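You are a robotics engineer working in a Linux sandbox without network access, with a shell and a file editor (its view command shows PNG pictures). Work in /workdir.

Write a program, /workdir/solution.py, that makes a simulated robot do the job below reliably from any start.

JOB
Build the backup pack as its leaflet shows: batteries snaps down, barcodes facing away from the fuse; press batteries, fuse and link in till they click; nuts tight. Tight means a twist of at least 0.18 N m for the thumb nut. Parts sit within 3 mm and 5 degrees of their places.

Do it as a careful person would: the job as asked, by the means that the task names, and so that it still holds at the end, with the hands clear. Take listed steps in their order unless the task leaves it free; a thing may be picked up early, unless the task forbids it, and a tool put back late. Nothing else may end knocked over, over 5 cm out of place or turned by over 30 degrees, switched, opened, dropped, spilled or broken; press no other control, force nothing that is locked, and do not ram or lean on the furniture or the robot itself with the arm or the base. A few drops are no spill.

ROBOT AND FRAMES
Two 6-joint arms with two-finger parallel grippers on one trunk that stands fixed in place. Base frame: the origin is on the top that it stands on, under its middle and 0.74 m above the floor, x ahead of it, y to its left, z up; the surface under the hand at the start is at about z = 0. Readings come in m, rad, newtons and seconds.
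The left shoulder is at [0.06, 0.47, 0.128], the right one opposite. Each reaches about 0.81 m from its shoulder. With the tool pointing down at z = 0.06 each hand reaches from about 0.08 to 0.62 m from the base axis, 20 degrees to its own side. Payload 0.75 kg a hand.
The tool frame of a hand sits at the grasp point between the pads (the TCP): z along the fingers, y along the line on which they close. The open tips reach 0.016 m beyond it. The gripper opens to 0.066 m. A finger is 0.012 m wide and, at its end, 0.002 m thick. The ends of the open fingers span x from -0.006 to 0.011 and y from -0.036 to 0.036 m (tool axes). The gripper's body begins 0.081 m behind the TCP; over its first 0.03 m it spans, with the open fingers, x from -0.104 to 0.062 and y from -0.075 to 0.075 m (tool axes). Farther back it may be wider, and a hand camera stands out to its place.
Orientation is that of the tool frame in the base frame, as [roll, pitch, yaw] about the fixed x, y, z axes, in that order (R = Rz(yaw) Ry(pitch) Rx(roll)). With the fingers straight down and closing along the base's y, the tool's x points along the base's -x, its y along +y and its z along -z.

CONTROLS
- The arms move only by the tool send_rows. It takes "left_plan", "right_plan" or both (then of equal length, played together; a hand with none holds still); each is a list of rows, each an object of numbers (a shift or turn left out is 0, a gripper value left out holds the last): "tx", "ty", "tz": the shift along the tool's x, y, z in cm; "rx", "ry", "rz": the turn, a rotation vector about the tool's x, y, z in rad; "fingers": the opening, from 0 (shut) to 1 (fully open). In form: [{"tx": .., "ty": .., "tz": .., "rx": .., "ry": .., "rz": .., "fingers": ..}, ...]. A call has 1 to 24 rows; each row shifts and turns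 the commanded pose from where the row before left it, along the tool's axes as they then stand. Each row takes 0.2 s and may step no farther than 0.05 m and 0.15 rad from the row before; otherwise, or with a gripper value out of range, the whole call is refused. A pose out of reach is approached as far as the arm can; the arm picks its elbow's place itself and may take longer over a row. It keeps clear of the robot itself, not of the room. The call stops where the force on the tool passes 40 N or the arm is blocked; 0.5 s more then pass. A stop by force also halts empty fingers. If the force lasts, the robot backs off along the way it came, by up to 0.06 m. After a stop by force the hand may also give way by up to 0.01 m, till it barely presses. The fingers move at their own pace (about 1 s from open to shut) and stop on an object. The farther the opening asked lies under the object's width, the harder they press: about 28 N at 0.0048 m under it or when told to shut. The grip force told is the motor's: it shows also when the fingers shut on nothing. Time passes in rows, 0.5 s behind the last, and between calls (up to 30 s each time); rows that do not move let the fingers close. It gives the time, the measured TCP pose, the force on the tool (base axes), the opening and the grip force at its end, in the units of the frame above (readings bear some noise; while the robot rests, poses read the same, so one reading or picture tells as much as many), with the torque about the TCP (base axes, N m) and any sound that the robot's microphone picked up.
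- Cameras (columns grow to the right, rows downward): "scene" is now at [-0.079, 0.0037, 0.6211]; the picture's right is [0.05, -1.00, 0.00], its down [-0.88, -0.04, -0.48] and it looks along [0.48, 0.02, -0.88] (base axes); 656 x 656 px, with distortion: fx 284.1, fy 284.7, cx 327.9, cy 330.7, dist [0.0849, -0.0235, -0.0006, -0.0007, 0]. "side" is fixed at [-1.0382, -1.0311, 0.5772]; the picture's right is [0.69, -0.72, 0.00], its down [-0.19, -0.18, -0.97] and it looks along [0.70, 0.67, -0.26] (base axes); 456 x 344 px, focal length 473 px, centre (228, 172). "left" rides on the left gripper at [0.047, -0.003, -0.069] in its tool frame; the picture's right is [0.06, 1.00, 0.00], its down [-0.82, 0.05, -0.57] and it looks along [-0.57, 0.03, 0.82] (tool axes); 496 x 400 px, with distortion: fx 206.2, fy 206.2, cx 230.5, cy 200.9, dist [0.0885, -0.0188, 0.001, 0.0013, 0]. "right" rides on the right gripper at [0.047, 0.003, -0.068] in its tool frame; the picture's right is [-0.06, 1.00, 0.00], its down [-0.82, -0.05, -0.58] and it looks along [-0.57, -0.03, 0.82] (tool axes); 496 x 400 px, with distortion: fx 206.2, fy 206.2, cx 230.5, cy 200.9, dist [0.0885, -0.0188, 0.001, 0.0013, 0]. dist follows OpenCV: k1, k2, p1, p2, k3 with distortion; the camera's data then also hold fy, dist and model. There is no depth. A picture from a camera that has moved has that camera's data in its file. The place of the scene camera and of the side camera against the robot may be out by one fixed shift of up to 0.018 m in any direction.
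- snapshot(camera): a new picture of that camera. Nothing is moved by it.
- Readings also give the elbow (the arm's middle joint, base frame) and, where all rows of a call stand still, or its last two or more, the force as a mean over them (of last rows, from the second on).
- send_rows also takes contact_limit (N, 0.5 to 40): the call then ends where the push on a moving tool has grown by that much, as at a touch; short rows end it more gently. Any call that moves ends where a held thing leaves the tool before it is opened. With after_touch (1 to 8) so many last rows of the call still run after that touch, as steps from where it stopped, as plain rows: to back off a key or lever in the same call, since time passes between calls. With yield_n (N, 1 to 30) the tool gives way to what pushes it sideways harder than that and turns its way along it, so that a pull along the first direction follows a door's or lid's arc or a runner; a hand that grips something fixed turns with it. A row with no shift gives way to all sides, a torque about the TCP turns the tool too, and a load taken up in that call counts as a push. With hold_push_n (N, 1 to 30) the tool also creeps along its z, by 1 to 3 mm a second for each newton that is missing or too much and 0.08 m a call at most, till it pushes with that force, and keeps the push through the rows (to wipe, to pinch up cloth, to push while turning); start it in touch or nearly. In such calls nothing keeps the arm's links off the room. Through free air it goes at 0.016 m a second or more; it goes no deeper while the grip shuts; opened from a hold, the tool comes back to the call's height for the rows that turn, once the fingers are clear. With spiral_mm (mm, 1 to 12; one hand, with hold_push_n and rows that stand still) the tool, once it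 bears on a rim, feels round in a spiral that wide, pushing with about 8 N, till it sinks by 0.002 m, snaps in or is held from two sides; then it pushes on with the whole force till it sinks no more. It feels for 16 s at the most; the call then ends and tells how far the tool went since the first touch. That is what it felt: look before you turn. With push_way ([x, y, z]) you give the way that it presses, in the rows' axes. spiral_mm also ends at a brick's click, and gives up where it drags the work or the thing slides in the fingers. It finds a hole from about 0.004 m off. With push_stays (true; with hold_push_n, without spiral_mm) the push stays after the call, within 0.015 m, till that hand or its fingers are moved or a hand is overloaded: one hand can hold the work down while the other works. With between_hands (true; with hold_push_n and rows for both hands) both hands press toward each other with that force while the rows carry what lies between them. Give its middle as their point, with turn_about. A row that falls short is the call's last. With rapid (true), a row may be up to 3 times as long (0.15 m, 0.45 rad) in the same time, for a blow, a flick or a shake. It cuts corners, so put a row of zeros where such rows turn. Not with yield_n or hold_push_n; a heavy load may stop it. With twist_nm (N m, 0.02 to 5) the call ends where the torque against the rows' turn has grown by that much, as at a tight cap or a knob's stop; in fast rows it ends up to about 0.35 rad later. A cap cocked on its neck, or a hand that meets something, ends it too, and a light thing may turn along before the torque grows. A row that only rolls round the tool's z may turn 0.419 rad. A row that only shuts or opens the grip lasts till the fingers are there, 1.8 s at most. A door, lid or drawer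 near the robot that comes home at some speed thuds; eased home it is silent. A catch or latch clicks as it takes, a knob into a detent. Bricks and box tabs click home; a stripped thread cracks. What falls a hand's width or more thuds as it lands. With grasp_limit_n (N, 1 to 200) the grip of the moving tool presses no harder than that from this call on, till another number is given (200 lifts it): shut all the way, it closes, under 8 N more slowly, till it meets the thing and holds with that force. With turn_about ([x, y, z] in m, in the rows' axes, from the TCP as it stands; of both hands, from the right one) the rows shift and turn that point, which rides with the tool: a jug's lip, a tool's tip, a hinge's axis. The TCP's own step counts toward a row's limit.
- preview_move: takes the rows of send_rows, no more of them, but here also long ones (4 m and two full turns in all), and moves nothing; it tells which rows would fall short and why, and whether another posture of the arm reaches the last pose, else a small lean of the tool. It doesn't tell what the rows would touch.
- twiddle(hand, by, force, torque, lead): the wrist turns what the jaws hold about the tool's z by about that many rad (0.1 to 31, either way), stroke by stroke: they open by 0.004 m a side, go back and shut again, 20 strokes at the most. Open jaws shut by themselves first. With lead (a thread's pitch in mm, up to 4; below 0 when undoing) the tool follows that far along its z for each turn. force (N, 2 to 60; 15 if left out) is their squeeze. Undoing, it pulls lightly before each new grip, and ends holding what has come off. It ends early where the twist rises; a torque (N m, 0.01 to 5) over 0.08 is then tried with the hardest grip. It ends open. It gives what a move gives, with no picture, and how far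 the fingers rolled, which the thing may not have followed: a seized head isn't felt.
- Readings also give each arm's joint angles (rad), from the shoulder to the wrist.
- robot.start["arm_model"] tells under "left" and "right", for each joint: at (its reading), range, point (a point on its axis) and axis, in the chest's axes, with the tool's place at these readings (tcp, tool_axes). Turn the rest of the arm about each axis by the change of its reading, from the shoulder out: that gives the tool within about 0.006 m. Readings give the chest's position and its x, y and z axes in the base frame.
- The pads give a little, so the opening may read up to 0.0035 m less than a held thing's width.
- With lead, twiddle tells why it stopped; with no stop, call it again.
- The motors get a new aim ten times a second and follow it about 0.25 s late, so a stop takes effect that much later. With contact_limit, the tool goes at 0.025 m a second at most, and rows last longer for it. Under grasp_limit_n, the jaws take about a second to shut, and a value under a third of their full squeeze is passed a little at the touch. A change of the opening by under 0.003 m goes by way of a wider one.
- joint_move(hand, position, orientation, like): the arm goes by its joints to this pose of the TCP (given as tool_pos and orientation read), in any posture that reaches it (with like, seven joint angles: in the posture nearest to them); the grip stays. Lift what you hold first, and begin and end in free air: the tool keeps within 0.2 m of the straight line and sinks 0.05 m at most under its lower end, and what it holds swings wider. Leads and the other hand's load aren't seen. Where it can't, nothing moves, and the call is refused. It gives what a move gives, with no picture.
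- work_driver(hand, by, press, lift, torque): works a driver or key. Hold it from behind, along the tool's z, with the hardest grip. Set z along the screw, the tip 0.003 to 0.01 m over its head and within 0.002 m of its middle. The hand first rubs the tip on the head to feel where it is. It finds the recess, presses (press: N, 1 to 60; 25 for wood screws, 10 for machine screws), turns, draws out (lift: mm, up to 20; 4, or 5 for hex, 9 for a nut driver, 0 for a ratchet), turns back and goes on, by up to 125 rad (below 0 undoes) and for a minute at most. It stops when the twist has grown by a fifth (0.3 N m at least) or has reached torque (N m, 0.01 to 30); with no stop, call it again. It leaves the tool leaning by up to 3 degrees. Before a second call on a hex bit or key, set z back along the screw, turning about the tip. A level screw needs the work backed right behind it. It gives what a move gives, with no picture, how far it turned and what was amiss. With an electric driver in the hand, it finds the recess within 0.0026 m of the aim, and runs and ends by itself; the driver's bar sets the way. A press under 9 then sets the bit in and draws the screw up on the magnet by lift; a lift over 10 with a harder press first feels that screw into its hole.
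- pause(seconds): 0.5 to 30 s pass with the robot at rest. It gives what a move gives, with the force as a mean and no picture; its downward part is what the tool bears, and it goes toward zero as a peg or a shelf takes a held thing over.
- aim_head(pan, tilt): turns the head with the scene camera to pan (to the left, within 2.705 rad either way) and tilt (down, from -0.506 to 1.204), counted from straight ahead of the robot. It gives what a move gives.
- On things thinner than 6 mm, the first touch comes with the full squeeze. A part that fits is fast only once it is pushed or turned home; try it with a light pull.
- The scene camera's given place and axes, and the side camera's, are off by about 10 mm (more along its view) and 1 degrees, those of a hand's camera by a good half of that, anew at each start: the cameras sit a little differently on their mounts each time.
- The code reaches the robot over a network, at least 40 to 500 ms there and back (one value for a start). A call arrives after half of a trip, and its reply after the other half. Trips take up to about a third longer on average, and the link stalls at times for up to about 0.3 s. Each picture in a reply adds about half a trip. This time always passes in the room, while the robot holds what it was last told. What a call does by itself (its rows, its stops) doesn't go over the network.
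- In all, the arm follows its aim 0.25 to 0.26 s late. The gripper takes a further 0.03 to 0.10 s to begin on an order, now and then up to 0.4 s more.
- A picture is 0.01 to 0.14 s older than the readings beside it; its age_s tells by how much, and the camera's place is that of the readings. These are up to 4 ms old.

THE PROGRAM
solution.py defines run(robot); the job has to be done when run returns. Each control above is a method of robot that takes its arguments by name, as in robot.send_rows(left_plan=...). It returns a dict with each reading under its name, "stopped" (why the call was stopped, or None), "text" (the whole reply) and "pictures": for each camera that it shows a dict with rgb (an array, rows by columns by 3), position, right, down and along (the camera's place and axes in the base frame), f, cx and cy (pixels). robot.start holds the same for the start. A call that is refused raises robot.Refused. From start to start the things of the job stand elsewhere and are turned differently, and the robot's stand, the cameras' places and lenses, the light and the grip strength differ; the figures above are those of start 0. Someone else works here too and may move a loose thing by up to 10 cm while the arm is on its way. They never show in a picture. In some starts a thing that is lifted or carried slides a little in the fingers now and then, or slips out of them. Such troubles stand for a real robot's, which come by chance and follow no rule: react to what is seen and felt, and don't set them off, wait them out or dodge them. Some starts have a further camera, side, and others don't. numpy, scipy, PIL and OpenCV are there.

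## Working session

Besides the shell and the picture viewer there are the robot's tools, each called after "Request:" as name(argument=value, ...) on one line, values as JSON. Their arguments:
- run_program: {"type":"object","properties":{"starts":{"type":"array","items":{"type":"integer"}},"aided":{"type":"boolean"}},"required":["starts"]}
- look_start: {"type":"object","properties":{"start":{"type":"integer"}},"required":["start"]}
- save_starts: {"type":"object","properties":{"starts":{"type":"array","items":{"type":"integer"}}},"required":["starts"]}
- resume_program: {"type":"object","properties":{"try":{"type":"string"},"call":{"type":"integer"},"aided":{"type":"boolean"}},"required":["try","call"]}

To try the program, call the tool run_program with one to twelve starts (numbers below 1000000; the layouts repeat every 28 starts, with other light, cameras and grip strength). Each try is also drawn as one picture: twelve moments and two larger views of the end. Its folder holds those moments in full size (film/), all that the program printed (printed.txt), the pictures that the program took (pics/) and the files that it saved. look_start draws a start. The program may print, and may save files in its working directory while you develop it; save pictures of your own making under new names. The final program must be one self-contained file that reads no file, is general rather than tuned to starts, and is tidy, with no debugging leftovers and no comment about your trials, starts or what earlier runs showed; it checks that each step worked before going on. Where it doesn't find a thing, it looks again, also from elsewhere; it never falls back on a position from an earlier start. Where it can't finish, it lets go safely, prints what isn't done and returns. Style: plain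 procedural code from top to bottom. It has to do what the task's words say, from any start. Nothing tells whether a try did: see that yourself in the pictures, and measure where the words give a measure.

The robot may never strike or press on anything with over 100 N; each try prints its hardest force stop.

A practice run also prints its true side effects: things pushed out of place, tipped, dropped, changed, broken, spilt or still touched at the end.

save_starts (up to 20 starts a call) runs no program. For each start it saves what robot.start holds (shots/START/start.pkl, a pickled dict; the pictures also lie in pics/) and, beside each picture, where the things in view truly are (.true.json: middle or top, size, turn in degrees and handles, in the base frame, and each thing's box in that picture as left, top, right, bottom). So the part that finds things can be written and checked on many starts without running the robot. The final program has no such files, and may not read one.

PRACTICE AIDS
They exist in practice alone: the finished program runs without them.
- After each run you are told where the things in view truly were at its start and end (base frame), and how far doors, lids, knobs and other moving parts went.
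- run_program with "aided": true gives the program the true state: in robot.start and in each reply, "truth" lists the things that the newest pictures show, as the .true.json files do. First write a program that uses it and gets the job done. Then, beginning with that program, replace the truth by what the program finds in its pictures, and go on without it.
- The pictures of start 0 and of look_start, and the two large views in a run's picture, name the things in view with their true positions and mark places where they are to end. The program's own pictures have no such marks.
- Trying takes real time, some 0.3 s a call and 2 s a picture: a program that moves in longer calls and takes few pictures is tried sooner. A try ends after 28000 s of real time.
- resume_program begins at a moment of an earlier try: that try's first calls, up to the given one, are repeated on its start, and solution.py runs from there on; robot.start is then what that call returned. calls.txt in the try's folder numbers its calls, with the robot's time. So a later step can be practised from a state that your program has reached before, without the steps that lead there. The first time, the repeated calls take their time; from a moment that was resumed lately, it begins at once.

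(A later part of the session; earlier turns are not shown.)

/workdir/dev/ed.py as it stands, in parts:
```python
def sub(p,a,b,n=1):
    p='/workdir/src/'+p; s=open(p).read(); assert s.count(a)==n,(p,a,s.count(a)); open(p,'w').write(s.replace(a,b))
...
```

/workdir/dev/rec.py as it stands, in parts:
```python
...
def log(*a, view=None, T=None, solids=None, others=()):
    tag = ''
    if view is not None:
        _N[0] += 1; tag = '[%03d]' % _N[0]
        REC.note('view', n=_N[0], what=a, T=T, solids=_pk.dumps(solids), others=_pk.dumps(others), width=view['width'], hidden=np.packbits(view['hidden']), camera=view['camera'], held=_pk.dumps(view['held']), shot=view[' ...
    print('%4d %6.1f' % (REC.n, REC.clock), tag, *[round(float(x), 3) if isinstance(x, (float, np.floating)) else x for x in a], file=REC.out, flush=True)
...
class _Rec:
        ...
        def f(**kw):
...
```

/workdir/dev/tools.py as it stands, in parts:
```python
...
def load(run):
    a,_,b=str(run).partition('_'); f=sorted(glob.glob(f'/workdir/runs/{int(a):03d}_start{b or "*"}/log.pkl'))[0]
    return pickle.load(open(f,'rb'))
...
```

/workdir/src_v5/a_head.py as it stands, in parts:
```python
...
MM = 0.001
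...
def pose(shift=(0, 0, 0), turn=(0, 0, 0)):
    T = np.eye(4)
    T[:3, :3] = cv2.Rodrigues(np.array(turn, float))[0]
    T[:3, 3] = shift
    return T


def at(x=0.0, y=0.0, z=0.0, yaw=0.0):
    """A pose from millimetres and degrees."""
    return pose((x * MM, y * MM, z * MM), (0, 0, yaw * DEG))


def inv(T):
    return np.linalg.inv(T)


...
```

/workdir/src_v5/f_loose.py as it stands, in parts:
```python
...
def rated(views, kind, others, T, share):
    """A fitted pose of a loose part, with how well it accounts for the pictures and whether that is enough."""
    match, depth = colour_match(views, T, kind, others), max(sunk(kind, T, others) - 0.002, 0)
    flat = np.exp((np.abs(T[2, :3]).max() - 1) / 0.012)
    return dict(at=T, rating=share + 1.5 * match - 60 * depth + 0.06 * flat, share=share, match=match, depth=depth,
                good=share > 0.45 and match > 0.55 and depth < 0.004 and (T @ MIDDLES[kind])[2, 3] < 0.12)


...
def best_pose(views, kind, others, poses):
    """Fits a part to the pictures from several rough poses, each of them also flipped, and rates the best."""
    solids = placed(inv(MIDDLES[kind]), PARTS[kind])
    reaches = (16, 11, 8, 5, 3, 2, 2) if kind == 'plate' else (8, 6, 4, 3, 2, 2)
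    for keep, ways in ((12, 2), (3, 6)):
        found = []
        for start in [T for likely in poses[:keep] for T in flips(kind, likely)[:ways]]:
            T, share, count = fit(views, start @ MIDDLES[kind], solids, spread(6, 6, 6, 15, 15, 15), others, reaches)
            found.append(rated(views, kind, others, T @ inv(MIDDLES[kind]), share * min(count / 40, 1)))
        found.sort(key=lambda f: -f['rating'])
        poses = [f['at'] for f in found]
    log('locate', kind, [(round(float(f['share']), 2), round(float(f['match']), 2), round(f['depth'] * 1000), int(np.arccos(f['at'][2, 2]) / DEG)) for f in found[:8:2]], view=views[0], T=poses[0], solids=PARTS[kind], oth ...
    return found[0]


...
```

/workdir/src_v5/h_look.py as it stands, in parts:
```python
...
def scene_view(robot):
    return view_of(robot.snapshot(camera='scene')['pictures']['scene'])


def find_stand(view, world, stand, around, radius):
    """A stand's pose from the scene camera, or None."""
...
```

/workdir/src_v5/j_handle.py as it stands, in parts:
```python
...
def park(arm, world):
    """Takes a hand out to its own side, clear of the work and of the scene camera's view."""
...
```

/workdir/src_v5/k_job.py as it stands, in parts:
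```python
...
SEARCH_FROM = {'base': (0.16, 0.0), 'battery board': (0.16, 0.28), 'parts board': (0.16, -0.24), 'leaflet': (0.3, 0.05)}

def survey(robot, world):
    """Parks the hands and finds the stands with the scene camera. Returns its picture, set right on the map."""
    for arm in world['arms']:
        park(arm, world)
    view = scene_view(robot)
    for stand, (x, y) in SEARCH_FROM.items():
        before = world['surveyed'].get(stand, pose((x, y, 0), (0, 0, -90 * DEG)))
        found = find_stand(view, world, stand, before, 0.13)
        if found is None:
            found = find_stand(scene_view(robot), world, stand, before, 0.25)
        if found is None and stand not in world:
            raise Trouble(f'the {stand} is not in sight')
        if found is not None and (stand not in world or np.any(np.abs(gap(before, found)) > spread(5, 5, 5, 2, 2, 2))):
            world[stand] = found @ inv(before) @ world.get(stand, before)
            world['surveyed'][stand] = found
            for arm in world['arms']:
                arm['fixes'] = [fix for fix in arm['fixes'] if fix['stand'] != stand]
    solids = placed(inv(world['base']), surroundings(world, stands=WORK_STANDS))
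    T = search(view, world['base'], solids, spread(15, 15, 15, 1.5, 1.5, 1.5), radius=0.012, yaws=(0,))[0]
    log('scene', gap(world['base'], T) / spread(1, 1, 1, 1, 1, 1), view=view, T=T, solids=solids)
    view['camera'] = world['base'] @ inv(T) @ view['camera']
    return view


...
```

Request:
run_program(starts=[3,14,9,17], aided=true)

```text
start 3: the program ran to its end; ended at 1743 s after 833 calls; force stops 0; side effects: none; picture: runs/040_start3/film.png
truly, at the start (base frame, m): backup pack base middle [0.162, 0.003, 0.043], turned -70.0 degrees; clamp plate middle [0.181, -0.246, 0.028], turned -89.0 degrees; backup battery middle [0.195, 0.35, 0.032], turned -90.0 degrees; backup battery middle [0.195, 0.29, 0.032], turned 90.0 degrees; backup battery middle [0.195, 0.23, 0.032], turned -90.0 degrees; backup battery middle [0.14, 0.35, 0.032], turned 90.0 degrees; backup battery middle [0.14, 0.29, 0.032], turned -90.0 degrees; backup battery middle [0.14, 0.23, 0.032], turned -90.0 degrees; thumb nut middle [0.117, -0.276, 0.016], turned 91.0 degrees; thumb nut middle [0.117, -0.323, 0.016], turned 91.0 degrees; fuse carrier middle [0.116, -0.176, 0.025], turned -89.0 degrees; link plug middle [0.116, -0.228, 0.027], turned 91.0 degrees; backup pack leaflet middle [0.394, 0.002, 0.133], turned -88.0 degrees; battery board middle [0.16, 0.29, 0.011], turned -90.0 degrees; clamp board middle [0.148, -0.246, 0.009], turned -89.0 degrees; vacuum head leaflet middle [0.621, 0.02, 0.133], turned -90.0 degrees
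truly, at the end (base frame, m): backup pack base middle [0.161, 0.002, 0.043], turned -71.0 degrees; clamp plate middle [0.18, 0.007, 0.081], turned 109.0 degrees; backup battery middle [0.185, 0.056, 0.045], turned -71.0 degrees; backup battery middle [0.199, 0.015, 0.045], turned -72.0 degrees; backup battery middle [0.214, -0.027, 0.045], turned -72.0 degrees; backup battery middle [0.174, -0.04, 0.045], turned -71.0 degrees; backup battery middle [0.16, 0.001, 0.045], turned -72.0 degrees; backup battery middle [0.146, 0.043, 0.045], turned -71.0 degrees; thumb nut middle [0.206, -0.07, 0.082], turned -82.0 degrees; thumb nut middle [0.154, 0.086, 0.082], turned 145.0 degrees; fuse carrier middle [0.101, 0.024, 0.038], turned 108.0 degrees; link plug middle [0.127, -0.052, 0.039], turned 108.0 degrees; battery board middle [0.16, 0.291, 0.011], turned -90.0 degrees; clamp board middle [0.148, -0.247, 0.009], turned -89.0 degrees; yellow t-shirt middle [0.315, 0.519, 0.011], its own corners (two of the hem, then the upper outer ends) [[0.435, 0.543, 0.013], [0.433, 0.478, 0.009], [0.347, 0.449, 0.009], [0.348, 0.592, 0.011]], the middle of its top edge [0.44, 0.522, 0.008], 27% lying open; teal t-shirt middle [0.365, -0.481, 0.011], its own corners (two of the hem, then the upper outer ends) [[0.485, -0.457, 0.013], [0.483, -0.522, 0.009], [0.397, -0.551, 0.009], [0.398, -0.408, 0.011]], the middle of its top edge [0.49, -0.478, 0.008], 28% lying open
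injected drop
injected drop
injected drop
injected drop
injected drop
the battery is not where it was
the battery has slipped out of the fingers
injected drop
injected drop
injected drop
injected drop
the left hand can't get over its place
the left hand can't get over its place
the left hand can't get over its place
the left hand can't get over its place
The backup pack is built.

start 14: the program ran to its end; ended at 1579 s after 765 calls; force stops 0; side effects: none; picture: runs/040_start14/film.png
truly, at the start (base frame, m): backup pack base middle [0.142, -0.005, 0.043], turned -94.0 degrees; clamp plate middle [0.172, -0.251, 0.028], turned -93.0 degrees; backup battery middle [0.195, 0.35, 0.032], turned -90.0 degrees; backup battery middle [0.195, 0.29, 0.032], turned 90.0 degrees; backup battery middle [0.195, 0.23, 0.032], turned -90.0 degrees; backup battery middle [0.14, 0.35, 0.032], turned 90.0 degrees; backup battery middle [0.14, 0.29, 0.032], turned -90.0 degrees; backup battery middle [0.14, 0.23, 0.032], turned -90.0 degrees; thumb nut middle [0.105, -0.277, 0.016], turned 87.0 degrees; thumb nut middle [0.102, -0.324, 0.016], turned 87.0 degrees; fuse carrier middle [0.111, -0.177, 0.025], turned -93.0 degrees; link plug middle [0.108, -0.229, 0.027], turned 87.0 degrees; backup pack leaflet middle [0.368, 0.001, 0.133], turned -84.0 degrees; vacuum head leaflet middle [0.621, 0.02, 0.133], turned -90.0 degrees; yellow t-shirt middle [0.315, 0.52, 0.011], its own corners (two of the hem, then the upper outer ends) [[0.435, 0.543, 0.013], [0.433, 0.478, 0.009], [0.347, 0.449, 0.009], [0.348, 0.592, 0.011]], the middle of its top edge [0.44, 0.522, 0.008], 27% lying open; clamp board middle [0.139, -0.249, 0.009], turned -93.0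 degrees
truly, at the end (base frame, m): backup pack base middle [0.142, -0.005, 0.043], turned -94.0 degrees; clamp plate middle [0.161, -0.006, 0.081], turned -94.0 degrees; backup battery middle [0.186, 0.036, 0.046], turned -93.0 degrees; backup battery middle [0.183, -0.007, 0.045], turned -94.0 degrees; backup battery middle [0.18, -0.051, 0.045], turned -94.0 degrees; backup battery middle [0.144, 0.039, 0.045], turned -94.0 degrees; backup battery middle [0.141, -0.005, 0.045], turned -94.0 degrees; backup battery middle [0.138, -0.049, 0.045], turned -94.0 degrees; thumb nut middle [0.157, -0.088, 0.082], turned 31.0 degrees; thumb nut middle [0.167, 0.076, 0.082], turned 78.0 degrees; fuse carrier middle [0.096, 0.038, 0.038], turned -94.0 degrees; link plug middle [0.049, 0.017, 0.011], turned 174.0 degrees; battery board middle [0.16, 0.29, 0.011], turned -90.0 degrees; clamp board middle [0.139, -0.249, 0.009], turned -93.0 degrees; teal t-shirt middle [0.366, -0.48, 0.011], its own corners (two of the hem, then the upper outer ends) [[0.485, -0.457, 0.013], [0.483, -0.522, 0.009], [0.397, -0.551, 0.009], [0.398, -0.408, 0.011]], the middle of its top edge [0.491, -0.478, 0.008], 28% lying open; yellow t-shirt middle [0.315, 0.52, 0.011], its own corners (two of the hem, then the upper outer ends) [[0.435, 0.543, 0.013], [0.433, 0.478, 0.009], [0.347, 0.449, 0.009], [0.348, 0.592, 0.011]], the middle of its top edge [0.44, 0.522, 0.008], 27% lying open
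injected drop
injected drop
injected drop
injected drop
the battery is not where it was
injected drop
injected drop
injected drop
the link is nowhere to be seen
Not done: link

start 9: the program ran to its end; ended at 2062 s after 840 calls; force stops 0; side effects: none; picture: runs/040_start9/film.png
truly, at the start (base frame, m): backup pack base middle [0.167, 0.014, 0.043], turned -105.0 degrees; clamp plate middle [0.181, -0.242, 0.028], turned -72.0 degrees; backup battery middle [0.195, 0.35, 0.032], turned -90.0 degrees; backup battery middle [0.195, 0.29, 0.032], turned 90.0 degrees; backup battery middle [0.195, 0.23, 0.032], turned -90.0 degrees; backup battery middle [0.14, 0.35, 0.032], turned 90.0 degrees; backup battery middle [0.14, 0.29, 0.032], turned -90.0 degrees; backup battery middle [0.14, 0.23, 0.032], turned -90.0 degrees; thumb nut middle [0.129, -0.29, 0.016], turned 108.0 degrees; thumb nut middle [0.143, -0.335, 0.016], turned 108.0 degrees; fuse carrier middle [0.098, -0.195, 0.025], turned -72.0 degrees; link plug middle [0.114, -0.245, 0.027], turned 108.0 degrees; backup pack leaflet middle [0.396, 0.024, 0.133], turned -88.0 degrees; clamp board middle [0.15, -0.252, 0.009], turned -72.0 degrees; battery board middle [0.16, 0.29, 0.011], turned -90.0 degrees; vacuum head leaflet middle [0.621, 0.02, 0.133], turned -90.0 degrees
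truly, at the end (base frame, m): backup pack base middle [0.167, 0.022, 0.043], turned -103.0 degrees; clamp plate middle [0.186, 0.019, 0.081], turned -103.0 degrees; backup battery middle [0.216, 0.056, 0.045], turned -102.0 degrees; backup battery middle [0.207, 0.013, 0.045], turned -103.0 degrees; backup battery middle [0.197, -0.03, 0.045], turned -103.0 degrees; backup battery middle [0.175, 0.065, 0.045], turned -102.0 degrees; backup battery middle [0.166, 0.023, 0.045], turned -103.0 degrees; backup battery middle [0.156, -0.02, 0.045], turned -103.0 degrees; thumb nut middle [0.168, -0.062, 0.082], turned 169.0 degrees; thumb nut middle [0.204, 0.098, 0.082], turned -155.0 degrees; fuse carrier middle [0.128, 0.072, 0.038], turned 77.0 degrees; link plug middle [0.11, -0.006, 0.04], turned 23.0 degrees; battery board middle [0.16, 0.29, 0.011], turned -90.0 degrees; clamp board middle [0.15, -0.253, 0.009], turned -72.0 degrees; teal t-shirt middle [0.365, -0.481, 0.011], its own corners (two of the hem, then the upper outer ends) [[0.485, -0.457, 0.013], [0.483, -0.522, 0.009], [0.397, -0.551, 0.009], [0.398, -0.408, 0.011]], the middle of its top edge [0.49, -0.478, 0.008], 28% lying open; yellow t-shirt middle [0.315, 0.519, 0.011], its own corners (two of the hem, then the upper outer ends) [[0.435, 0.543, 0.013], [0.433, 0.478, 0.009], [0.347, 0.449, 0.009], [0.348, 0.592, 0.011]], the middle of its top edge [0.44, 0.522, 0.008], 27% lying open
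injected drop
injected drop
injected drop
injected drop
injected drop
injected drop
injected drop
something keeps the hand from the nut
injected drop
injected drop
The backup pack is built.

start 17: the program ran to its end; ended at 1190 s after 600 calls; force stops 0; side effects: none; picture: runs/040_start17/film.png
truly, at the start (base frame, m): backup pack base middle [0.175, 0.001, 0.043], turned -84.0 degrees; clamp plate middle [0.194, -0.235, 0.028], turned -86.0 degrees; backup battery middle [0.195, 0.346, 0.032], turned -94.0 degrees; backup battery middle [0.191, 0.287, 0.032], turned 86.0 degrees; backup battery middle [0.186, 0.227, 0.032], turned -94.0 degrees; backup battery middle [0.141, 0.35, 0.032], turned 86.0 degrees; backup battery middle [0.136, 0.291, 0.032], turned -94.0 degrees; backup battery middle [0.132, 0.231, 0.032], turned -94.0 degrees; thumb nut middle [0.132, -0.27, 0.016], turned 94.0 degrees; thumb nut middle [0.135, -0.317, 0.016], turned 94.0 degrees; fuse carrier middle [0.125, -0.17, 0.025], turned -86.0 degrees; link plug middle [0.128, -0.222, 0.027], turned 94.0 degrees; backup pack leaflet middle [0.389, 0.024, 0.133], turned -93.0 degrees; clamp board middle [0.161, -0.238, 0.009], turned -86.0 degrees; battery board middle [0.156, 0.289, 0.011], turned -94.0 degrees; yellow t-shirt middle [0.315, 0.519, 0.011], its own corners (two of the hem, then the upper outer ends) [[0.435, 0.543, 0.013], [0.433, 0.478, 0.009], [0.347, 0.449, 0.009], [0.348, 0.592, 0.011]], the middle of its top edge [0.44, 0.522, 0.008], 27% lying open
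truly, at the end (base frame, m): backup pack base middle [0.176, 0.001, 0.043], turned -84.0 degrees; clamp plate middle [0.196, 0.004, 0.081], turned -84.0 degrees; backup battery middle [0.212, 0.049, 0.045], turned -84.0 degrees; backup battery middle [0.221, -0.038, 0.045], turned -84.0 degrees; backup battery middle [0.17, 0.045, 0.045], turned -84.0 degrees; backup battery middle [0.175, 0.001, 0.045], turned -84.0 degrees; backup battery middle [0.014, 0.06, 0.013], turned 154.0 degrees; thumb nut middle [0.204, -0.078, 0.082], turned -38.0 degrees; thumb nut middle [0.187, 0.085, 0.082], turned 153.0 degrees; fuse carrier middle [0.123, 0.036, 0.038], turned -84.0 degrees; link plug middle [0.131, -0.044, 0.039], turned -98.0 degrees; battery board middle [0.156, 0.29, 0.011], turned -94.0 degrees; clamp board middle [0.161, -0.238, 0.009], turned -86.0 degrees; teal t-shirt middle [0.365, -0.481, 0.011], its own corners (two of the hem, then the upper outer ends) [[0.485, -0.457, 0.013], [0.483, -0.522, 0.009], [0.397, -0.551, 0.009], [0.398, -0.408, 0.011]], the middle of its top edge [0.49, -0.478, 0.008], 28% lying open; yellow t-shirt middle [0.315, 0.519, 0.011], its own corners (two of the hem, then the upper outer ends) [[0.435, 0.543, 0.013], [0.433, 0.478, 0.009], [0.347, 0.449, 0.009], [0.348, 0.592, 0.011]], the middle of its top edge [0.44, 0.522, 0.008], 27% lying open; backup pack leaflet middle [0.389, 0.024, 0.133], turned -93.0 degrees
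injected drop
the battery has slipped out of the fingers
injected drop
the battery lies where neither hand can take it
the battery lies where neither hand can take it
the battery lies where neither hand can take it
injected drop
injected drop
injected drop
the link is not where it was
Not done: battery
```

```bash
cd /workdir; grep -n '>' runs/040_start3/log.txt | cut -c1-260 | tail -22; tail -30 runs/040_start3/log.txt | cut -c1-200; grep -n -A25 'INJECTED link' runs/040_start14/log.txt | cut -c1-200
```

```text
90:  81  151.4   > send_rows ['heard: snap']
140: 120  223.9   > send_rows ['heard: snap']
155: 132  240.2   > send_rows ['heard: thud']
201: 178  338.5   > send_rows ['heard: snap']
294: 268  549.3   > send_rows ['heard: snap']
334: 305  618.3   > send_rows ['heard: snap']
371: 335  677.7   > send_rows ['stopped in row 9 (left hand): the held thing left the tool; the commanded pose is now the measured one']
421: 384  776.1   > send_rows ['heard: snap']
526: 535 1085.7   > send_rows ['stopped in row 12 (right hand): the torque grew by the amount asked; the commanded pose is now the measured one']
549: 567 1144.8   > send_rows ['heard: thud']
577: 593 1222.2   > send_rows ["right hand out of reach, approached as far as the arm can: row 1 (row 1: the arm would meet the robot's body; short by 0.006 m and 0.017 rad)"]
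579: 594 1223.0   > send_rows ["right hand out of reach, approached as far as the arm can: row 1 (row 1: the arm would meet the robot's body; short by 0.008 m and 0.017 rad)"]
624: 690 1416.0   > send_rows ['stopped in row 9 (left hand): the torque grew by the amount asked; the commanded pose is now the measured one']
662: 734 1505.1   > send_rows ["left hand out of reach, approached as far as the arm can: row 19 (row 19: the arm would meet the robot's body; short by 0.018 m and 0.07 rad)"]
665: 737 1518.1   > send_rows ["left hand out of reach, approached as far as the arm can: row 2 (row 2: the arm would meet the robot's body; short by 0.018 m and 0.07 rad)"]
668: 740 1533.9   > send_rows ["left hand out of reach, approached as far as the arm can: row 2 (row 2: the arm would meet the robot's body; short by 0.018 m and 0.052 rad)"]
671: 743 1550.5   > send_rows ["left hand out of reach, approached as far as the arm can: row 2 (row 2: the arm would meet the robot's body; short by 0.019 m and 0.052 rad)"]
731: 811 1705.2   > send_rows ['heard: snap']
749: 828 1734.4   > send_rows ['heard: snap']
 805 1695.7 [394] sight base 0.572 189 [ 0.15 -1.54  0.73  0.66  0.36 -1.17] unlike 0.092
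 806 1698.5  settle [ 1.21 -0.33  0.51 -0.07  0.03  0.08]
 807 1699.5  settle [ 1.74 -1.84  1.52  0.44  0.38  0.13]
 808 1700.5  settle [ 0.87 -1.2   1.41  0.33  0.14 -0.04]
 809 1701.5  settle [ 1.13 -0.15  1.21  0.04  0.26  0.02]
 810 1703.2  entered fuse [-0.31 -0.03  6.31 -0.14  0.07 -0.02] [-0.7 -0.3  4.9] TRUE [0.101, 0.024, 0.045] yaw 109.0 tilt 1 foot 28
 811 1705.2   > send_rows ['heard: snap']
 811 1705.2  pressed 13 [-0.43 -0.07 -1.38 -0.32 -0.05 -0.19] [ 1.  -1.  11.8] snap
 815 1708.5 [395] sight base 0.66 298 [-0.19 -0.22 -0.51  0.29  0.04 -0.15] unlike 0.009
 815 1708.5 [396] part fuse 0.996 65 0.956 [-0.01  0.05 -0.06  0.11 -0.2  -0.08]
 815 1708.5  SEATED fuse [-0.06  0.09 -0.06  0.22  0.03 -0.08] TRUE [0.101, 0.024, 0.038] yaw 108.0 tilt 1 foot 21
 815 1708.5  CHECKPOINT step10 cpu 403
 815 1708.5  plan link right total 4.899 first 4.899 base seat [ 40. -49.  22.] w 22.0 32.0 tip [ 0.  0. 19.] lean 0.0 0.0
 817 1717.5 [397] sight parts board 0.695 102 [ 0.66  0.79  0.13 -0.17 -0.03  0.  ] unlike 0.063
 817 1717.5 [398] part link 0.993 47 0.888 [ 0.17 -0.02 -0.03  0.04 -0.11 -0.06]
 818 1719.1  settle [-0.93  0.36  0.65 -0.12 -0.17  0.09]
 819 1720.6  at grasp [ 0.28 -0.23  0.55  0.18 -0.05  0.21] [1.1 0.3 1.2]
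 820 1721.6  gripped 20.5 [ 0.98 -0.33  1.25  0.07  0.01  0.32] [0.6 1.3 0.7]
 823 1726.1 [399] held link 0.991 33 [ 1.19 -0.01  0.1  -0.    0.01  0.  ]
 823 1726.1 [400] sight base 0.658 207 [-0.55 -1.37 -0.35  0.14 -0.25  0.22] unlike 0.085
 824 1728.6  settle [-0.67 -1.13  2.33  0.3   0.08  0.24]
 825 1729.6  settle [ 0.75 -0.93  0.83  0.19  0.49  0.34]
 826 1730.6  settle [-0.4  -0.39 -0.47  0.06 -0.04 -0.04]
 827 1732.4  entered link [-0.08  0.12  7.67 -0.07 -0.05  0.16] [ 0.5 -0.9  4. ] TRUE [0.127, -0.052, 0.047] yaw 108.0 tilt 0 foot 29
 828 1734.4   > send_rows ['heard: snap']
 828 1734.4  pressed 13 [-0.24 -0.03 -0.33 -0.07 -0.05  0.16] [ 0.4 -2.7 13.7] snap
 832 1737.8 [401] sight base 0.646 275 [ 0.02 -0.09  0.    0.04  0.04 -0.02] unlike 0.012
 832 1737.8 [402] part link 0.97 46 0.917 [-0.11 -0.11 -0.02 -0.03  0.01 -0.02]
 832 1737.8  SEATED link [ 0.08 -0.14 -0.02 -0.02 -0.02 -0.02] TRUE [0.127, -0.052, 0.039] yaw 108.0 tilt 0 foot 21
 832 1737.8  CHECKPOINT step11 cpu 410
621: 698 1413.7  INJECTED link 28 34 [ 67.03 -35.29 132.55]
622- 699 1414.7  TROUBLE injected drop
623- 701 1418.4 [321] stand base 0.872 [121.93   0.71 -15.81] -94.514
624- 701 1418.4 [322] stand battery board 0.995 [138.71 293.19 -11.11] -90.414
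625- 701 1418.4 [323] stand parts board 0.768 [ 113.48 -239.55   -7.89] -93.73
626- 701 1418.4 [324] stand leaflet 0.706 [262.47  -2.38 -12.37] -84.613
627- 701 1418.4 [325] scene [ -0.71   6.63 -22.39  -0.81   0.28   0.04]
628- 701 1418.4 [326] spots [array([31., 19., 12.])]
629- 704 1429.6 [327] sight base 0.797 314 [ 0.4  -0.44 -0.58  0.42 -0.13 -0.28] unlike 0.17
630- 706 1433.4 [328] sight base 0.782 255 [-0.23 -0.32  0.97  0.16  0.57 -0.06] unlike 0.17
631- 708 1437.1 [329] sight base 0.863 346 [-0.83 -0.46  0.3   0.13 -0.3  -0.22] unlike 0.173
632- 708 1437.1  detour [np.float64(-13.0), np.float64(9.0)]
633- 710 1443.3 [330] sight base 0.607 288 [-0.63  0.55 -0.09  0.27  0.5  -0.22] unlike 0.154
634- 710 1443.3 [331] locate link [(0.39, 0.54, 0, 81), (0.23, 0.48, 0, 118), (0.17, 0.35, 0, 97)]
635- 710 1443.3 [332] locate link [(0.23, 0.47, 0, 118), (0.25, 0.38, 3, 27), (0.12, 0.34, 2, 27)]
636- 713 1456.8 [333] sight base 0.773 343 [-0.43  0.39 -0.9  -0.21  0.31  0.  ] unlike 0.102
637- 713 1456.8 [334] spots []
638- 715 1459.8 [335] sight base 0.71 261 [ 1.54  0.05 -0.17 -0.19 -0.1  -0.49] unlike 0.105
639- 715 1459.8 [336] spots []
640- 718 1467.4 [337] sight base 0.604 252 [-0.79 -0.42 -0.23 -0.06 -0.22 -0.19] unlike 0.121
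641- 718 1467.4 [338] spots []
642- 721 1475.5 [339] sight base 0.768 274 [ 0.01  0.38 -0.09 -0.26 -0.08 -0.3 ] unlike 0.03
643- 721 1475.5 [340] spots [array([264., -12.,  36.])]
644- 724 1483.2 [341] sight base 0.614 233 [ 1.47  1.69 -1.9   0.43 -0.52 -0.58] unlike 0.241
645- 726 1489.6 [342] sight base 0.454 71 [-1.18 -0.11 -0.89  0.12 -0.52  0.4 ] unlike 0.188
646- 728 1494.2 [343] sight base 0.675 111 [ 0.32 -1.29 -0.21  0.18 -0.28 -0.22] unlike 0.109
```

```bash
cd /workdir; sed -n '566,584p;646,700p' runs/040_start3/log.txt | cut -c1-220
```

```text
 582 1203.8 [313] sight parts board 0.763 132 [-0.48 -2.56 -0.55  0.4  -0.02  0.87] unlike 0.076
 582 1203.8 [314] part nut 0.724 55 0.943 [-0.19 -0.05  0.05 -0.01 -0.22  0.05]
 583 1205.8  settle [ 1.12 -0.19 -0.51  0.15  0.05  0.16]
 584 1207.2  at grasp [-0.05 -0.88 -1.01 -0.09  0.24  0.02] [-0.7 -0.4  1. ]
 585 1208.4  gripped 24.2 [-0.17 -0.89 -0.35  0.12  0.23  0.08] [-2.5 -0.8  3.3]
 588 1214.7 [315] held nut 0.503 34 [-0.56 -0.06  3.52  0.    0.39  0.02]
 588 1214.7 [316] sight parts board 0.618 108 [ 0.07  0.81 -0.23 -0.13 -0.1  -0.17] unlike 0.212
 590 1217.6 [317] held nut 0.506 36 [-1.49 -0.01  4.98  0.02 -0.28 -0.04]
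 590 1217.6 [318] sight parts board 0.627 161 [-2.55 -1.66  1.67 -0.69  0.91  0.59] unlike 0.072
 592 1220.4 [319] held nut 0.504 34 [-0.57 -0.04  3.55  0.    0.49  0.01]
 592 1220.4 [320] sight parts board 0.643 170 [ 0.31  0.01  0.06 -0.3  -0.16  0.11] unlike 0.011
 593 1222.2   > send_rows ["right hand out of reach, approached as far as the arm can: row 1 (row 1: the arm would meet the robot's body; short by 0.006 m and 0.017 rad)"]
 593 1222.2  settle [ 6.89  1.2  -9.67 -0.58  1.11 -0.21]
 594 1223.0   > send_rows ["right hand out of reach, approached as far as the arm can: row 1 (row 1: the arm would meet the robot's body; short by 0.008 m and 0.017 rad)"]
 594 1223.0  put down [-1.33 22.36 -0.13 -1.11 -0.26 -0.54] [0.8 0.5 0.8]
 597 1226.6  plan nut left total 17.257 first 11.332 battery board upright [ 60.  -52.    8.1] w 27.0 37.0 tip [ 0.   -1.83  5.12] lean 52.5 37.5
 602 1252.2 [321] sight parts board 0.815 52 [-1.32  0.1   0.12 -0.71  0.54 -0.53] unlike 0.452
 602 1252.2 [322] part nut 0.0 0 0.843 [0. 0. 0. 0. 0. 0.]
 604 1254.3 [323] sight parts board 0.762 127 [-1.76 -2.13 -0.04 -0.19 -0.27 -0.25] unlike 0.059
 720 1455.1  INJECTED fuse 9 35 [ 122.89 -164.53  138.65]
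 721 1456.1  TROUBLE injected drop
 723 1458.7 [349] stand base 0.835 [170.21  -4.91 -11.14] -71.471
 723 1458.7 [350] stand battery board 0.992 [167.83 282.92 -10.67] -89.971
 723 1458.7 [351] stand parts board 0.831 [ 155.99 -249.77   -4.94] -88.944
 723 1458.7 [352] stand leaflet 0.659 [311.85 -10.17  -2.93] -85.973
 723 1458.7 [353] scene [  2.98   4.39 -14.63  -0.2    0.44   0.02]
 723 1458.7 [354] spots [array([ 318., -121.,   28.]), array([  89., -129.,   12.])]
 726 1469.2 [355] sight parts board 0.675 226 [ 1.06 -2.43  0.26 -0.03  0.23 -1.85] unlike 0.059
 728 1474.2 [356] sight parts board 0.516 171 [ 0.55 -0.53 -1.83 -0.63 -0.41 -0.19] unlike 0.061
 730 1480.2 [357] sight parts board 0.613 189 [ 1.33  0.87 -0.6  -0.35 -0.45  0.01] unlike 0.066
 732 1485.2 [358] sight parts board 0.79 113 [-0.84  0.76 -0.1   0.1   0.22  0.43] unlike 0.102
 732 1485.2 [359] locate fuse [(0.61, 0.82, 0, 85), (0.59, 0.82, 0, 82), (0.46, 0.76, 0, 101), (0.47, 0.75, 0, 98)]
 732 1485.2  FOUND fuse parts board [  91.1  -132.07    9.02] [-0.87  0.48  0.08] TRUE [0.086, -0.125, 0.007] yaw -118.0 tilt 90 foot 0
 732 1485.2  plan fuse left total 19.604 first 14.255 battery board upright [ 60. -52.   8.] w 32.0 42.0 tip [ 0.    2.38 25.17] lean 32.696 52.5
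 733 1500.5  detour [np.float64(-22.6), np.float64(-8.6), np.float64(-23.0), np.float64(-8.6)]
 734 1505.1   > send_rows ["left hand out of reach, approached as far as the arm can: row 19 (row 19: the arm would meet the robot's body; short by 0.018 m and 0.07 rad)"]
 734 1505.1  TROUBLE the left hand can't get over its place
 734 1505.1  plan fuse left total 24.604 first 19.255 battery board upright [ 60. -52.   8.] w 32.0 42.0 tip [ 0.    2.38 25.17] lean 32.696 52.5
 737 1518.1   > send_rows ["left hand out of reach, approached as far as the arm can: row 2 (row 2: the arm would meet the robot's body; short by 0.018 m and 0.07 rad)"]
 737 1518.1  TROUBLE the left hand can't get over its place
 737 1518.1  plan fuse left total 29.604 first 24.255 battery board upright [ 60. -52.   8.] w 32.0 42.0 tip [ 0.    2.38 25.17] lean 32.696 52.5
 740 1533.9   > send_rows ["left hand out of reach, approached as far as the arm can: row 2 (row 2: the arm would meet the robot's body; short by 0.018 m and 0.052 rad)"]
 740 1533.9  TROUBLE the left hand can't get over its place
 740 1533.9  plan fuse left total 34.604 first 29.255 battery board upright [ 60. -52.   8.] w 32.0 42.0 tip [ 0.    2.38 25.17] lean 32.696 52.5
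 743 1550.5   > send_rows ["left hand out of reach, approached as far as the arm can: row 2 (row 2: the arm would meet the robot's body; short by 0.019 m and 0.052 rad)"]
 743 1550.5  TROUBLE the left hand can't get over its place
 743 1550.5  plan fuse right total 21.718 first 6.328 parts board as it is [-8.41 18.3  13.93] w 32.0 42.0 tip [ 0.  3. 27.] lean 4.807 4.807
 745 1569.0  detour [np.float64(-10.1), np.float64(-9.3), np.float64(0.0)]
 748 1579.1 [360] sight parts board 0.718 179 [ 0.03 -2.18 -0.34 -0.31  0.55 -0.87] unlike 0.096
 748 1579.1 [361] part fuse 0.796 46 0.828 [ 1.58 -0.65 -0.03  0.05  0.08  1.27]
 750 1581.4 [362] sight parts board 0.648 145 [-0.81 -3.27 -0.24 -0.11  0.07  0.14] unlike 0.074
 750 1581.4 [363] part fuse 0.741 65 0.792 [-0.09 -0.04 -0.01 -0.03 -0.05  0.75]
 751 1583.5  settle [ 0.43 -0.88 -0.94 -0.07 -0.04  0.19]
 752 1584.7  at grasp [ 0.4  -0.65 -0.22  0.05 -0.04  0.13] [-0.1 -0.6  1.1]
 753 1585.6  gripped 31.0 [ 0.43 -0.43  0.08  0.05 -0.04  0.13] [ 0.4 -0.2  4.8]
 757 1595.0 [364] held fuse 0.7 66 [ 0.13  0.16  2.13 -0.02  0.22  0.1 ]
 757 1595.0 [365] sight parts board 0.414 44 [-0.86 -0.09  0.33 -0.02  0.05  0.06] unlike 0.096
 759 1596.8 [366] held fuse 0.706 66 [ 0.12  0.16  2.14 -0.02  0.22  0.1 ]
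 759 1596.8 [367] sight parts board 0.42 44 [-0.92 -0.1   0.24 -0.01  0.08  0.07] unlike 0.093
 760 1598.8  settle [ 0.53 -0.11  1.   -0.18  0.2   0.04]
 761 1600.4  put down [ 0.18  2.12 -0.89 -0.31  0.16 -0.17] [0.1 0.6 0.5]
 766 1606.4 [368] stand base 0.837 [170.15  -4.89 -11.03] -71.445
 766 1606.4 [369] stand battery board 0.993 [167.89 282.98 -10.8 ] -89.965
 766 1606.4 [370] stand parts board 0.832 [ 156.09 -249.92   -5.28] -88.998
 766 1606.4 [371] stand leaflet 0.657 [311.82 -10.17  -2.9 ] -85.981
 766 1606.4 [372] scene [  2.97   4.4  -14.65  -0.2    0.44   0.02]
 766 1606.4 [373] spots [array([ 318., -121.,   28.]), array([ 189., -255.,   16.])]
 769 1618.7 [374] sight parts board 0.674 102 [ 0.35 -0.24 -0.29  0.06 -0.02  0.21] unlike 0.027
 771 1622.3 [375] sight parts board 0.712 121 [-0.05 -0.19 -0.09  0.01 -0.07  0.01] unlike 0.024
 773 1627.2 [376] sight parts board 0.563 97 [ 0.27  0.3  -0.12 -0.14  0.02  0.07] unlike 0.024
 775 1631.8 [377] sight parts board 0.64 115 [-0.58  0.5   0.44  0.01 -0.19  0.07] unlike 0.021
 775 1631.8 [378] locate fuse [(0.81, 0.88, 0, 96), (0.82, 0.88, 0, 96), (0.54, 0.8, 0, 78), (0.53, 0.76, 0, 96)]
 775 1631.8  FOUND fuse parts board [ 185.28 -254.     16.26] [ 0.86 -0.49 -0.11] TRUE [0.18, -0.246, 0.015] yaw 61.0 tilt 90 foot 8
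 775 1631.8  plan fuse right total 17.212 first 11.862 parts board upright [ 0. 33.  8.] w 32.0 42.0 tip [ 0.    2.38 19.17] lean 43.78 52.5
```

```bash
cd /workdir; ls dev; grep -l 'surveyed' dev/*.py; ls runs | tr '\n' ' '
```

```text
b1.py
b2.py
b3.py
b4.py
b5.py
c1.py
c2.py
c3.py
cases.py
cases2.py
dr.py
dr2.py
drop.py
e1.py
ed.py
f1.py
f2.py
gf.py
h1.py
h2.py
h3.py
h4.py
h5.py
hs.py
hs10.py
hs11.py
hs12.py
hs13.py
hs14.py
hs2.py
hs3.py
hs4.py
hs5.py
hs6.py
hs7.py
hs8.py
hs9.py
k1.py
k2.py
kin0.py
l1.py
l2.py
l3.py
l4.py
l5.py
l6.py
m1.py
mk.sh
mont.py
mp.py
none.py
nz.py
ov.py
p1.py
p2.py
p3.py
p4.py
prep.py
rd.py
rec.py
s1.py
s2.py
t1.py
t2.py
t3.py
tools.py
tq.py
tq2.py
u1.py
x1.py
x10.py
x11.py
x12.py
x13.py
x14.py
x2.py
x3.py
x4.py
x5.py
x6.py
x7.py
x8.py
x9.py
xn.py
zoom.py
003_start0 004_start0 005_start4 005_start5 006_start4 007_start4 007_start5 008_start4 009_start4 010_start4 011_start20 012_start4 013_start20 014_start4 015_start11 015_start4 016_start11 017_start11 018_start11 019_start11 020_start1 020_start12 020_start19 020_start2 020_start26 020_start27 020_start5 020_start7 021_start0 022_start0 023_start0 023_start26 024_start0 024_start26 025_start0 025_start26 026_start0 027_start11 027_start12 027_start20 027_start26 028_start11 029_start20 030_start12 030_start19 030_start5 030_start7 031_start3 031_start6 031_start8 031_start9 032_start11 032_start2 032_start20 032_start26 033_start20 034_start10 034_start14 034_start17 034_start22 034_start3 034_start9 035_start100 035_start101 035_start102 035_start103 035_start104 035_start105 035_start106 035_start107 036_start106 037_start101 038_start101 039_start114 039_start117 039_start119 039_start123 039_start124 039_start126 039_start130 039_start131 039_start132 039_start137 039_start138 039_start139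 040_start14 040_start17 040_start3 040_start9 
```

```bash
cd /workdir; for r in runs/02[07]* runs/03[0-359]*; do t=$(grep TROUBLE $r/log.txt 2>/dev/null | sed 's/.*TROUBLE the //' | cut -c1-32 | tr '\n' ';'); echo "${r#runs/} $t"; done | cut -c1-200
```

```text
020_start1 left hand can't get to the base;
020_start12 nut is not between the fingers;
020_start19 left hand can't get to the base;
020_start2 battery has slipped out of the f;
020_start26 nut does not go into its place;
020_start27 nut does not go into its place;
020_start5 battery does not go into its pla;
020_start7 nut is not between the fingers;
027_start11 nut is not tight;nut is not tight;
027_start12 plate has slipped out of the fin;plate lies where neither hand ca;plate lies where neither hand ca;plate lies where neither hand ca;plate lies where neither hand ca;plate lies where neithe
027_start20 battery has slipped out of the f;
027_start26 battery has slipped out of the f;nut is not tight;nut is not tight;
030_start12 
030_start19 
030_start5 
030_start7 battery has not clicked;
031_start3   35   55.3  TROUBLE injected dr; 117  189.3  TROUBLE injected dr; 156  262.6  TROUBLE injected dr; 250  458.0  TROUBLE injected dr;plate lies where neither hand ca;plate lies where neither
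031_start6   36   66.9  TROUBLE injected dr;battery has slipped out of the f; 167  329.9  TROUBLE injected dr; 260  507.5  TROUBLE injected dr;battery has slipped out of the f; 376  750.3  TROUBLE inj
031_start8   36   62.0  TROUBLE injected dr;battery has slipped out of the f; 101  196.7  TROUBLE injected dr;battery has slipped out of the f; 200  382.3  TROUBLE injected dr;fingers do not get round
031_start9   35   69.8  TROUBLE injected dr;  83  178.6  TROUBLE injected dr; 139  313.3  TROUBLE injected dr; 199  449.3  TROUBLE injected dr;fingers do not get round the bat;fingers do not get round
032_start11 
032_start2 
032_start20 
032_start26 
033_start20 
035_start100 
035_start101 battery has not clicked;nut is not where it was;
035_start102 
035_start103 
035_start104 
035_start105 nut is not tight;right hand can't get to its plac;base is not in sight;
035_start106 
035_start107 
039_start114 
039_start117 
039_start119 
039_start123 
039_start124 battery has slipped out of the f;fingers do not get round the bat;battery has slipped out of the f;
039_start126 
039_start130 
039_start131 battery has slipped out of the f;
039_start132 
039_start137 battery has caught on the rim of;
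039_start138 nut has slipped out of the finge;
039_start139 battery has slipped out of the f;
```

```bash
cd /workdir; grep -B14 -A16 'nut is not where' runs/035_start101/log.txt | cut -c1-200
```

```text
 315  586.5  settle [ 0.25  0.22  1.2   0.18 -0.01  0.12]
 319  592.3   > send_rows ['stopped in row 5 (right hand): the torque grew by the amount asked; the commanded pose is now the measured one']
 319  592.3  stroke False 0.363 0.977 [-5.47  1.09  0.24] 24.3 -0.1
 324  596.9 [151] sight base 0.806 256 [ 0.11  0.12  0.11 -0.02  0.   -0.06] unlike 0.003
 324  596.9 [152] part nut 0.856 65 0.952 [ 0.02  0.    0.06 -0.04 -0.04  0.01]
 324  596.9  nut at [82.   20.02 76.04] TRUE [0.204, -0.078, 0.082] yaw 25.0 tilt 0 foot 75
 324  596.9  CHECKPOINT step8 cpu 116
 324  596.9  plan nut right total 13.182 first 6.583 base upright [  3.  -44.   22.1] w 27.0 37.0 tip [0.  0.  4.5] lean 0.0 0.0
 326  619.8 [153] sight parts board 0.567 58 [-0.99 -2.6  -0.31 -0.79  0.37  0.92] unlike 0.249
 326  619.8 [154] part nut 0.887 40 0.929 [-0.02 -0.07 -0.01 -0.02 -0.03 -0.03]
 328  622.6 [155] sight parts board 0.2 32 [ 1.14  0.88  0.15  0.16 -0.04 -0.76] unlike 0.073
 328  622.6 [156] part nut 0.0 0 0.0 [0. 0. 0. 0. 0. 0.]
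 330  624.5 [157] sight parts board 0.215 34 [ 0.9   0.99  0.15  0.18 -0.01 -0.76] unlike 0.072
 330  624.5 [158] part nut 0.0 0 0.0 [0. 0. 0. 0. 0. 0.]
 330  624.5  TROUBLE the nut is not where it was
 332  629.4 [159] stand base 0.83 [175.1    7.49 -12.52] -84.756
 332  629.4 [160] stand battery board 0.974 [154.5  293.83  -5.34] -94.427
 332  629.4 [161] stand parts board 0.757 [ 158.74 -228.48   -9.24] -85.924
 332  629.4 [162] stand leaflet 0.732 [297.09  36.16  -1.95] -94.061
 332  629.4 [163] scene [  1.14   8.78 -21.37   0.46   0.46   0.15]
 332  629.4 [164] spots [array([292., -81.,  28.]), array([ 161., -228.,   16.])]
 335  639.9 [165] sight parts board 0.688 125 [ 0.12  1.03  0.5   0.42 -0.27 -0.08] unlike 0.245
 337  644.1 [166] sight parts board 0.67 136 [-2.74  2.    0.32  0.8   0.77 -0.53] unlike 0.187
 339  649.5 [167] sight parts board 0.707 146 [ 0.08  0.06 -0.39  0.03 -0.05  0.14] unlike 0.038
 341  653.7 [168] sight parts board 0.736 157 [ 1.18 -0.21  0.15 -0.   -0.4  -0.32] unlike 0.153
 341  653.7 [169] locate nut [(0.8, 0.89, 0, 1), (0.8, 0.89, 0, 1), (0.59, 0.89, 0, 179)]
 341  653.7  FOUND nut parts board [ 161.02 -229.4    15.76] [-0.02 -0.    1.  ] TRUE [0.204, -0.078, 0.082] yaw 25.0 tilt 0 foot 75
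 341  653.7  plan nut right total 12.968 first 6.37 base upright [  3.  -44.   22.1] w 27.0 37.0 tip [0.  0.  4.5] lean 1.294 0.0
 343  679.0 [170] sight parts board 0.702 186 [ 0.48 -0.82 -0.28 -0.19  0.09  0.  ] unlike 0.043
 343  679.0 [171] part nut 0.823 60 0.937 [-0.18 -0.   -0.02  0.01 -0.05 -0.27]
 344  680.8  settle [-0.76 -0.29  0.42  0.01 -0.04  0.04]
```

```bash
cd /workdir; python3 - <<'EOF'
import pickle
s=pickle.load(open('shots/0/start.pkl','rb')); print([k for k in s]); print(s.get('head pan, tilt'))
EOF
grep -n 'aim_head' -r dev/*.py runs/*/calls.txt | head -3
```

```text
['stopped', 'text', 'clock', 'left_tool_pos', 'left_orientation', 'left_contact_force', 'left_moment', 'left_grip_width', 'left_grasp_force', 'left_joint angles', 'left_elbow', 'right_tool_pos', 'right_orientation', 'right_contact_force', 'right_moment', 'right_grip_width', 'right_grasp_force', 'right_joint angles', 'right_elbow', 'chest position', 'chest axes', 'head pan, tilt', 'pictures', 'arm_model']
[0.045, 1.07]
```

```bash
cd /workdir/dev; python3 - <<'EOF'
from ed import *
sub('k_job.py','''def survey(robot, world):''','''def look_again(robot, world, stand, around):
    """Looks for a stand farther afield, also with the head turned to either side. Returns its pose, or None."""
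    pan, tilt = robot.start['head pan, tilt']
    for turn in (0, 0.4, -0.4):
        robot.aim_head(pan=pan + turn, tilt=tilt)
        found = find_stand(scene_view(robot), world, stand, around, 0.25)
        if found is not None:
            break
    robot.aim_head(pan=pan, tilt=tilt)
    return found


def survey(robot, world):''')
sub('k_job.py',"            found = find_stand(scene_view(robot), world, stand, before, 0.25)\n","            found = look_again(robot, world, stand, before)\n")
sub('f_loose.py',"0.06 * flat, share=share, match=match, depth=depth,","0.06 * flat, share=share,")
sub('f_loose.py',"(round(float(f['share']), 2), round(float(f['match']), 2), round(f['depth'] * 1000), int(","(round(float(f['share']), 2), round(float(f['rating']), 2), int(")
EOF
cat > shift.py <<'EOF'

# ---- experiment: the map is put wrong as if a stand had been moved ----
_hover = hover
_DONE = set()
def hover(arm, world, goal, first, opening=None):
    n = sum(p['on'] == 'base' for p in world['parts'])
    event = {(0, True): 'base', (2, False): 'battery board', (6, False): 'parts board'}.get((n, arm['held'] is not None))
    if event and event not in _DONE:
        _DONE.add(event)
        rng = np.random.default_rng(int(abs(world['base'][0, 3]) * 1e7) + len(_DONE))
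        d = np.array([rng.uniform(0, 25), rng.uniform(45, 95) * rng.choice([-1, 1]) * (0.6 if event == 'base' else 1), 0])
        if event != 'base': d[1] = abs(d[1]) * np.sign(world[event][1, 3])
        S = pose(d * MM) @ world[event] @ at(yaw=rng.uniform(-10, 10)) @ inv(world[event])
        world[event] = S @ world[event]; world['surveyed'][event] = S @ world['surveyed'][event]
        goal = S @ goal
        log('SHIFTED', event, d)
    _hover(arm, world, goal, first, opening)

_ready = get_ready
def get_ready(robot, world):
    _ready(robot, world)
    for arm in world['arms']: park(arm, world)
    pan, tilt = robot.start['head pan, tilt']
    for turn in (0.4, -0.4, 0):
        robot.aim_head(pan=pan + turn, tilt=tilt)
        v = scene_view(robot)
        for stand in SEARCH_FROM: find_stand(v, world, stand, world['surveyed'][stand], 0.25)
EOF
cd ..; dev/mk.sh shift.py
```

```text
(no output)
```

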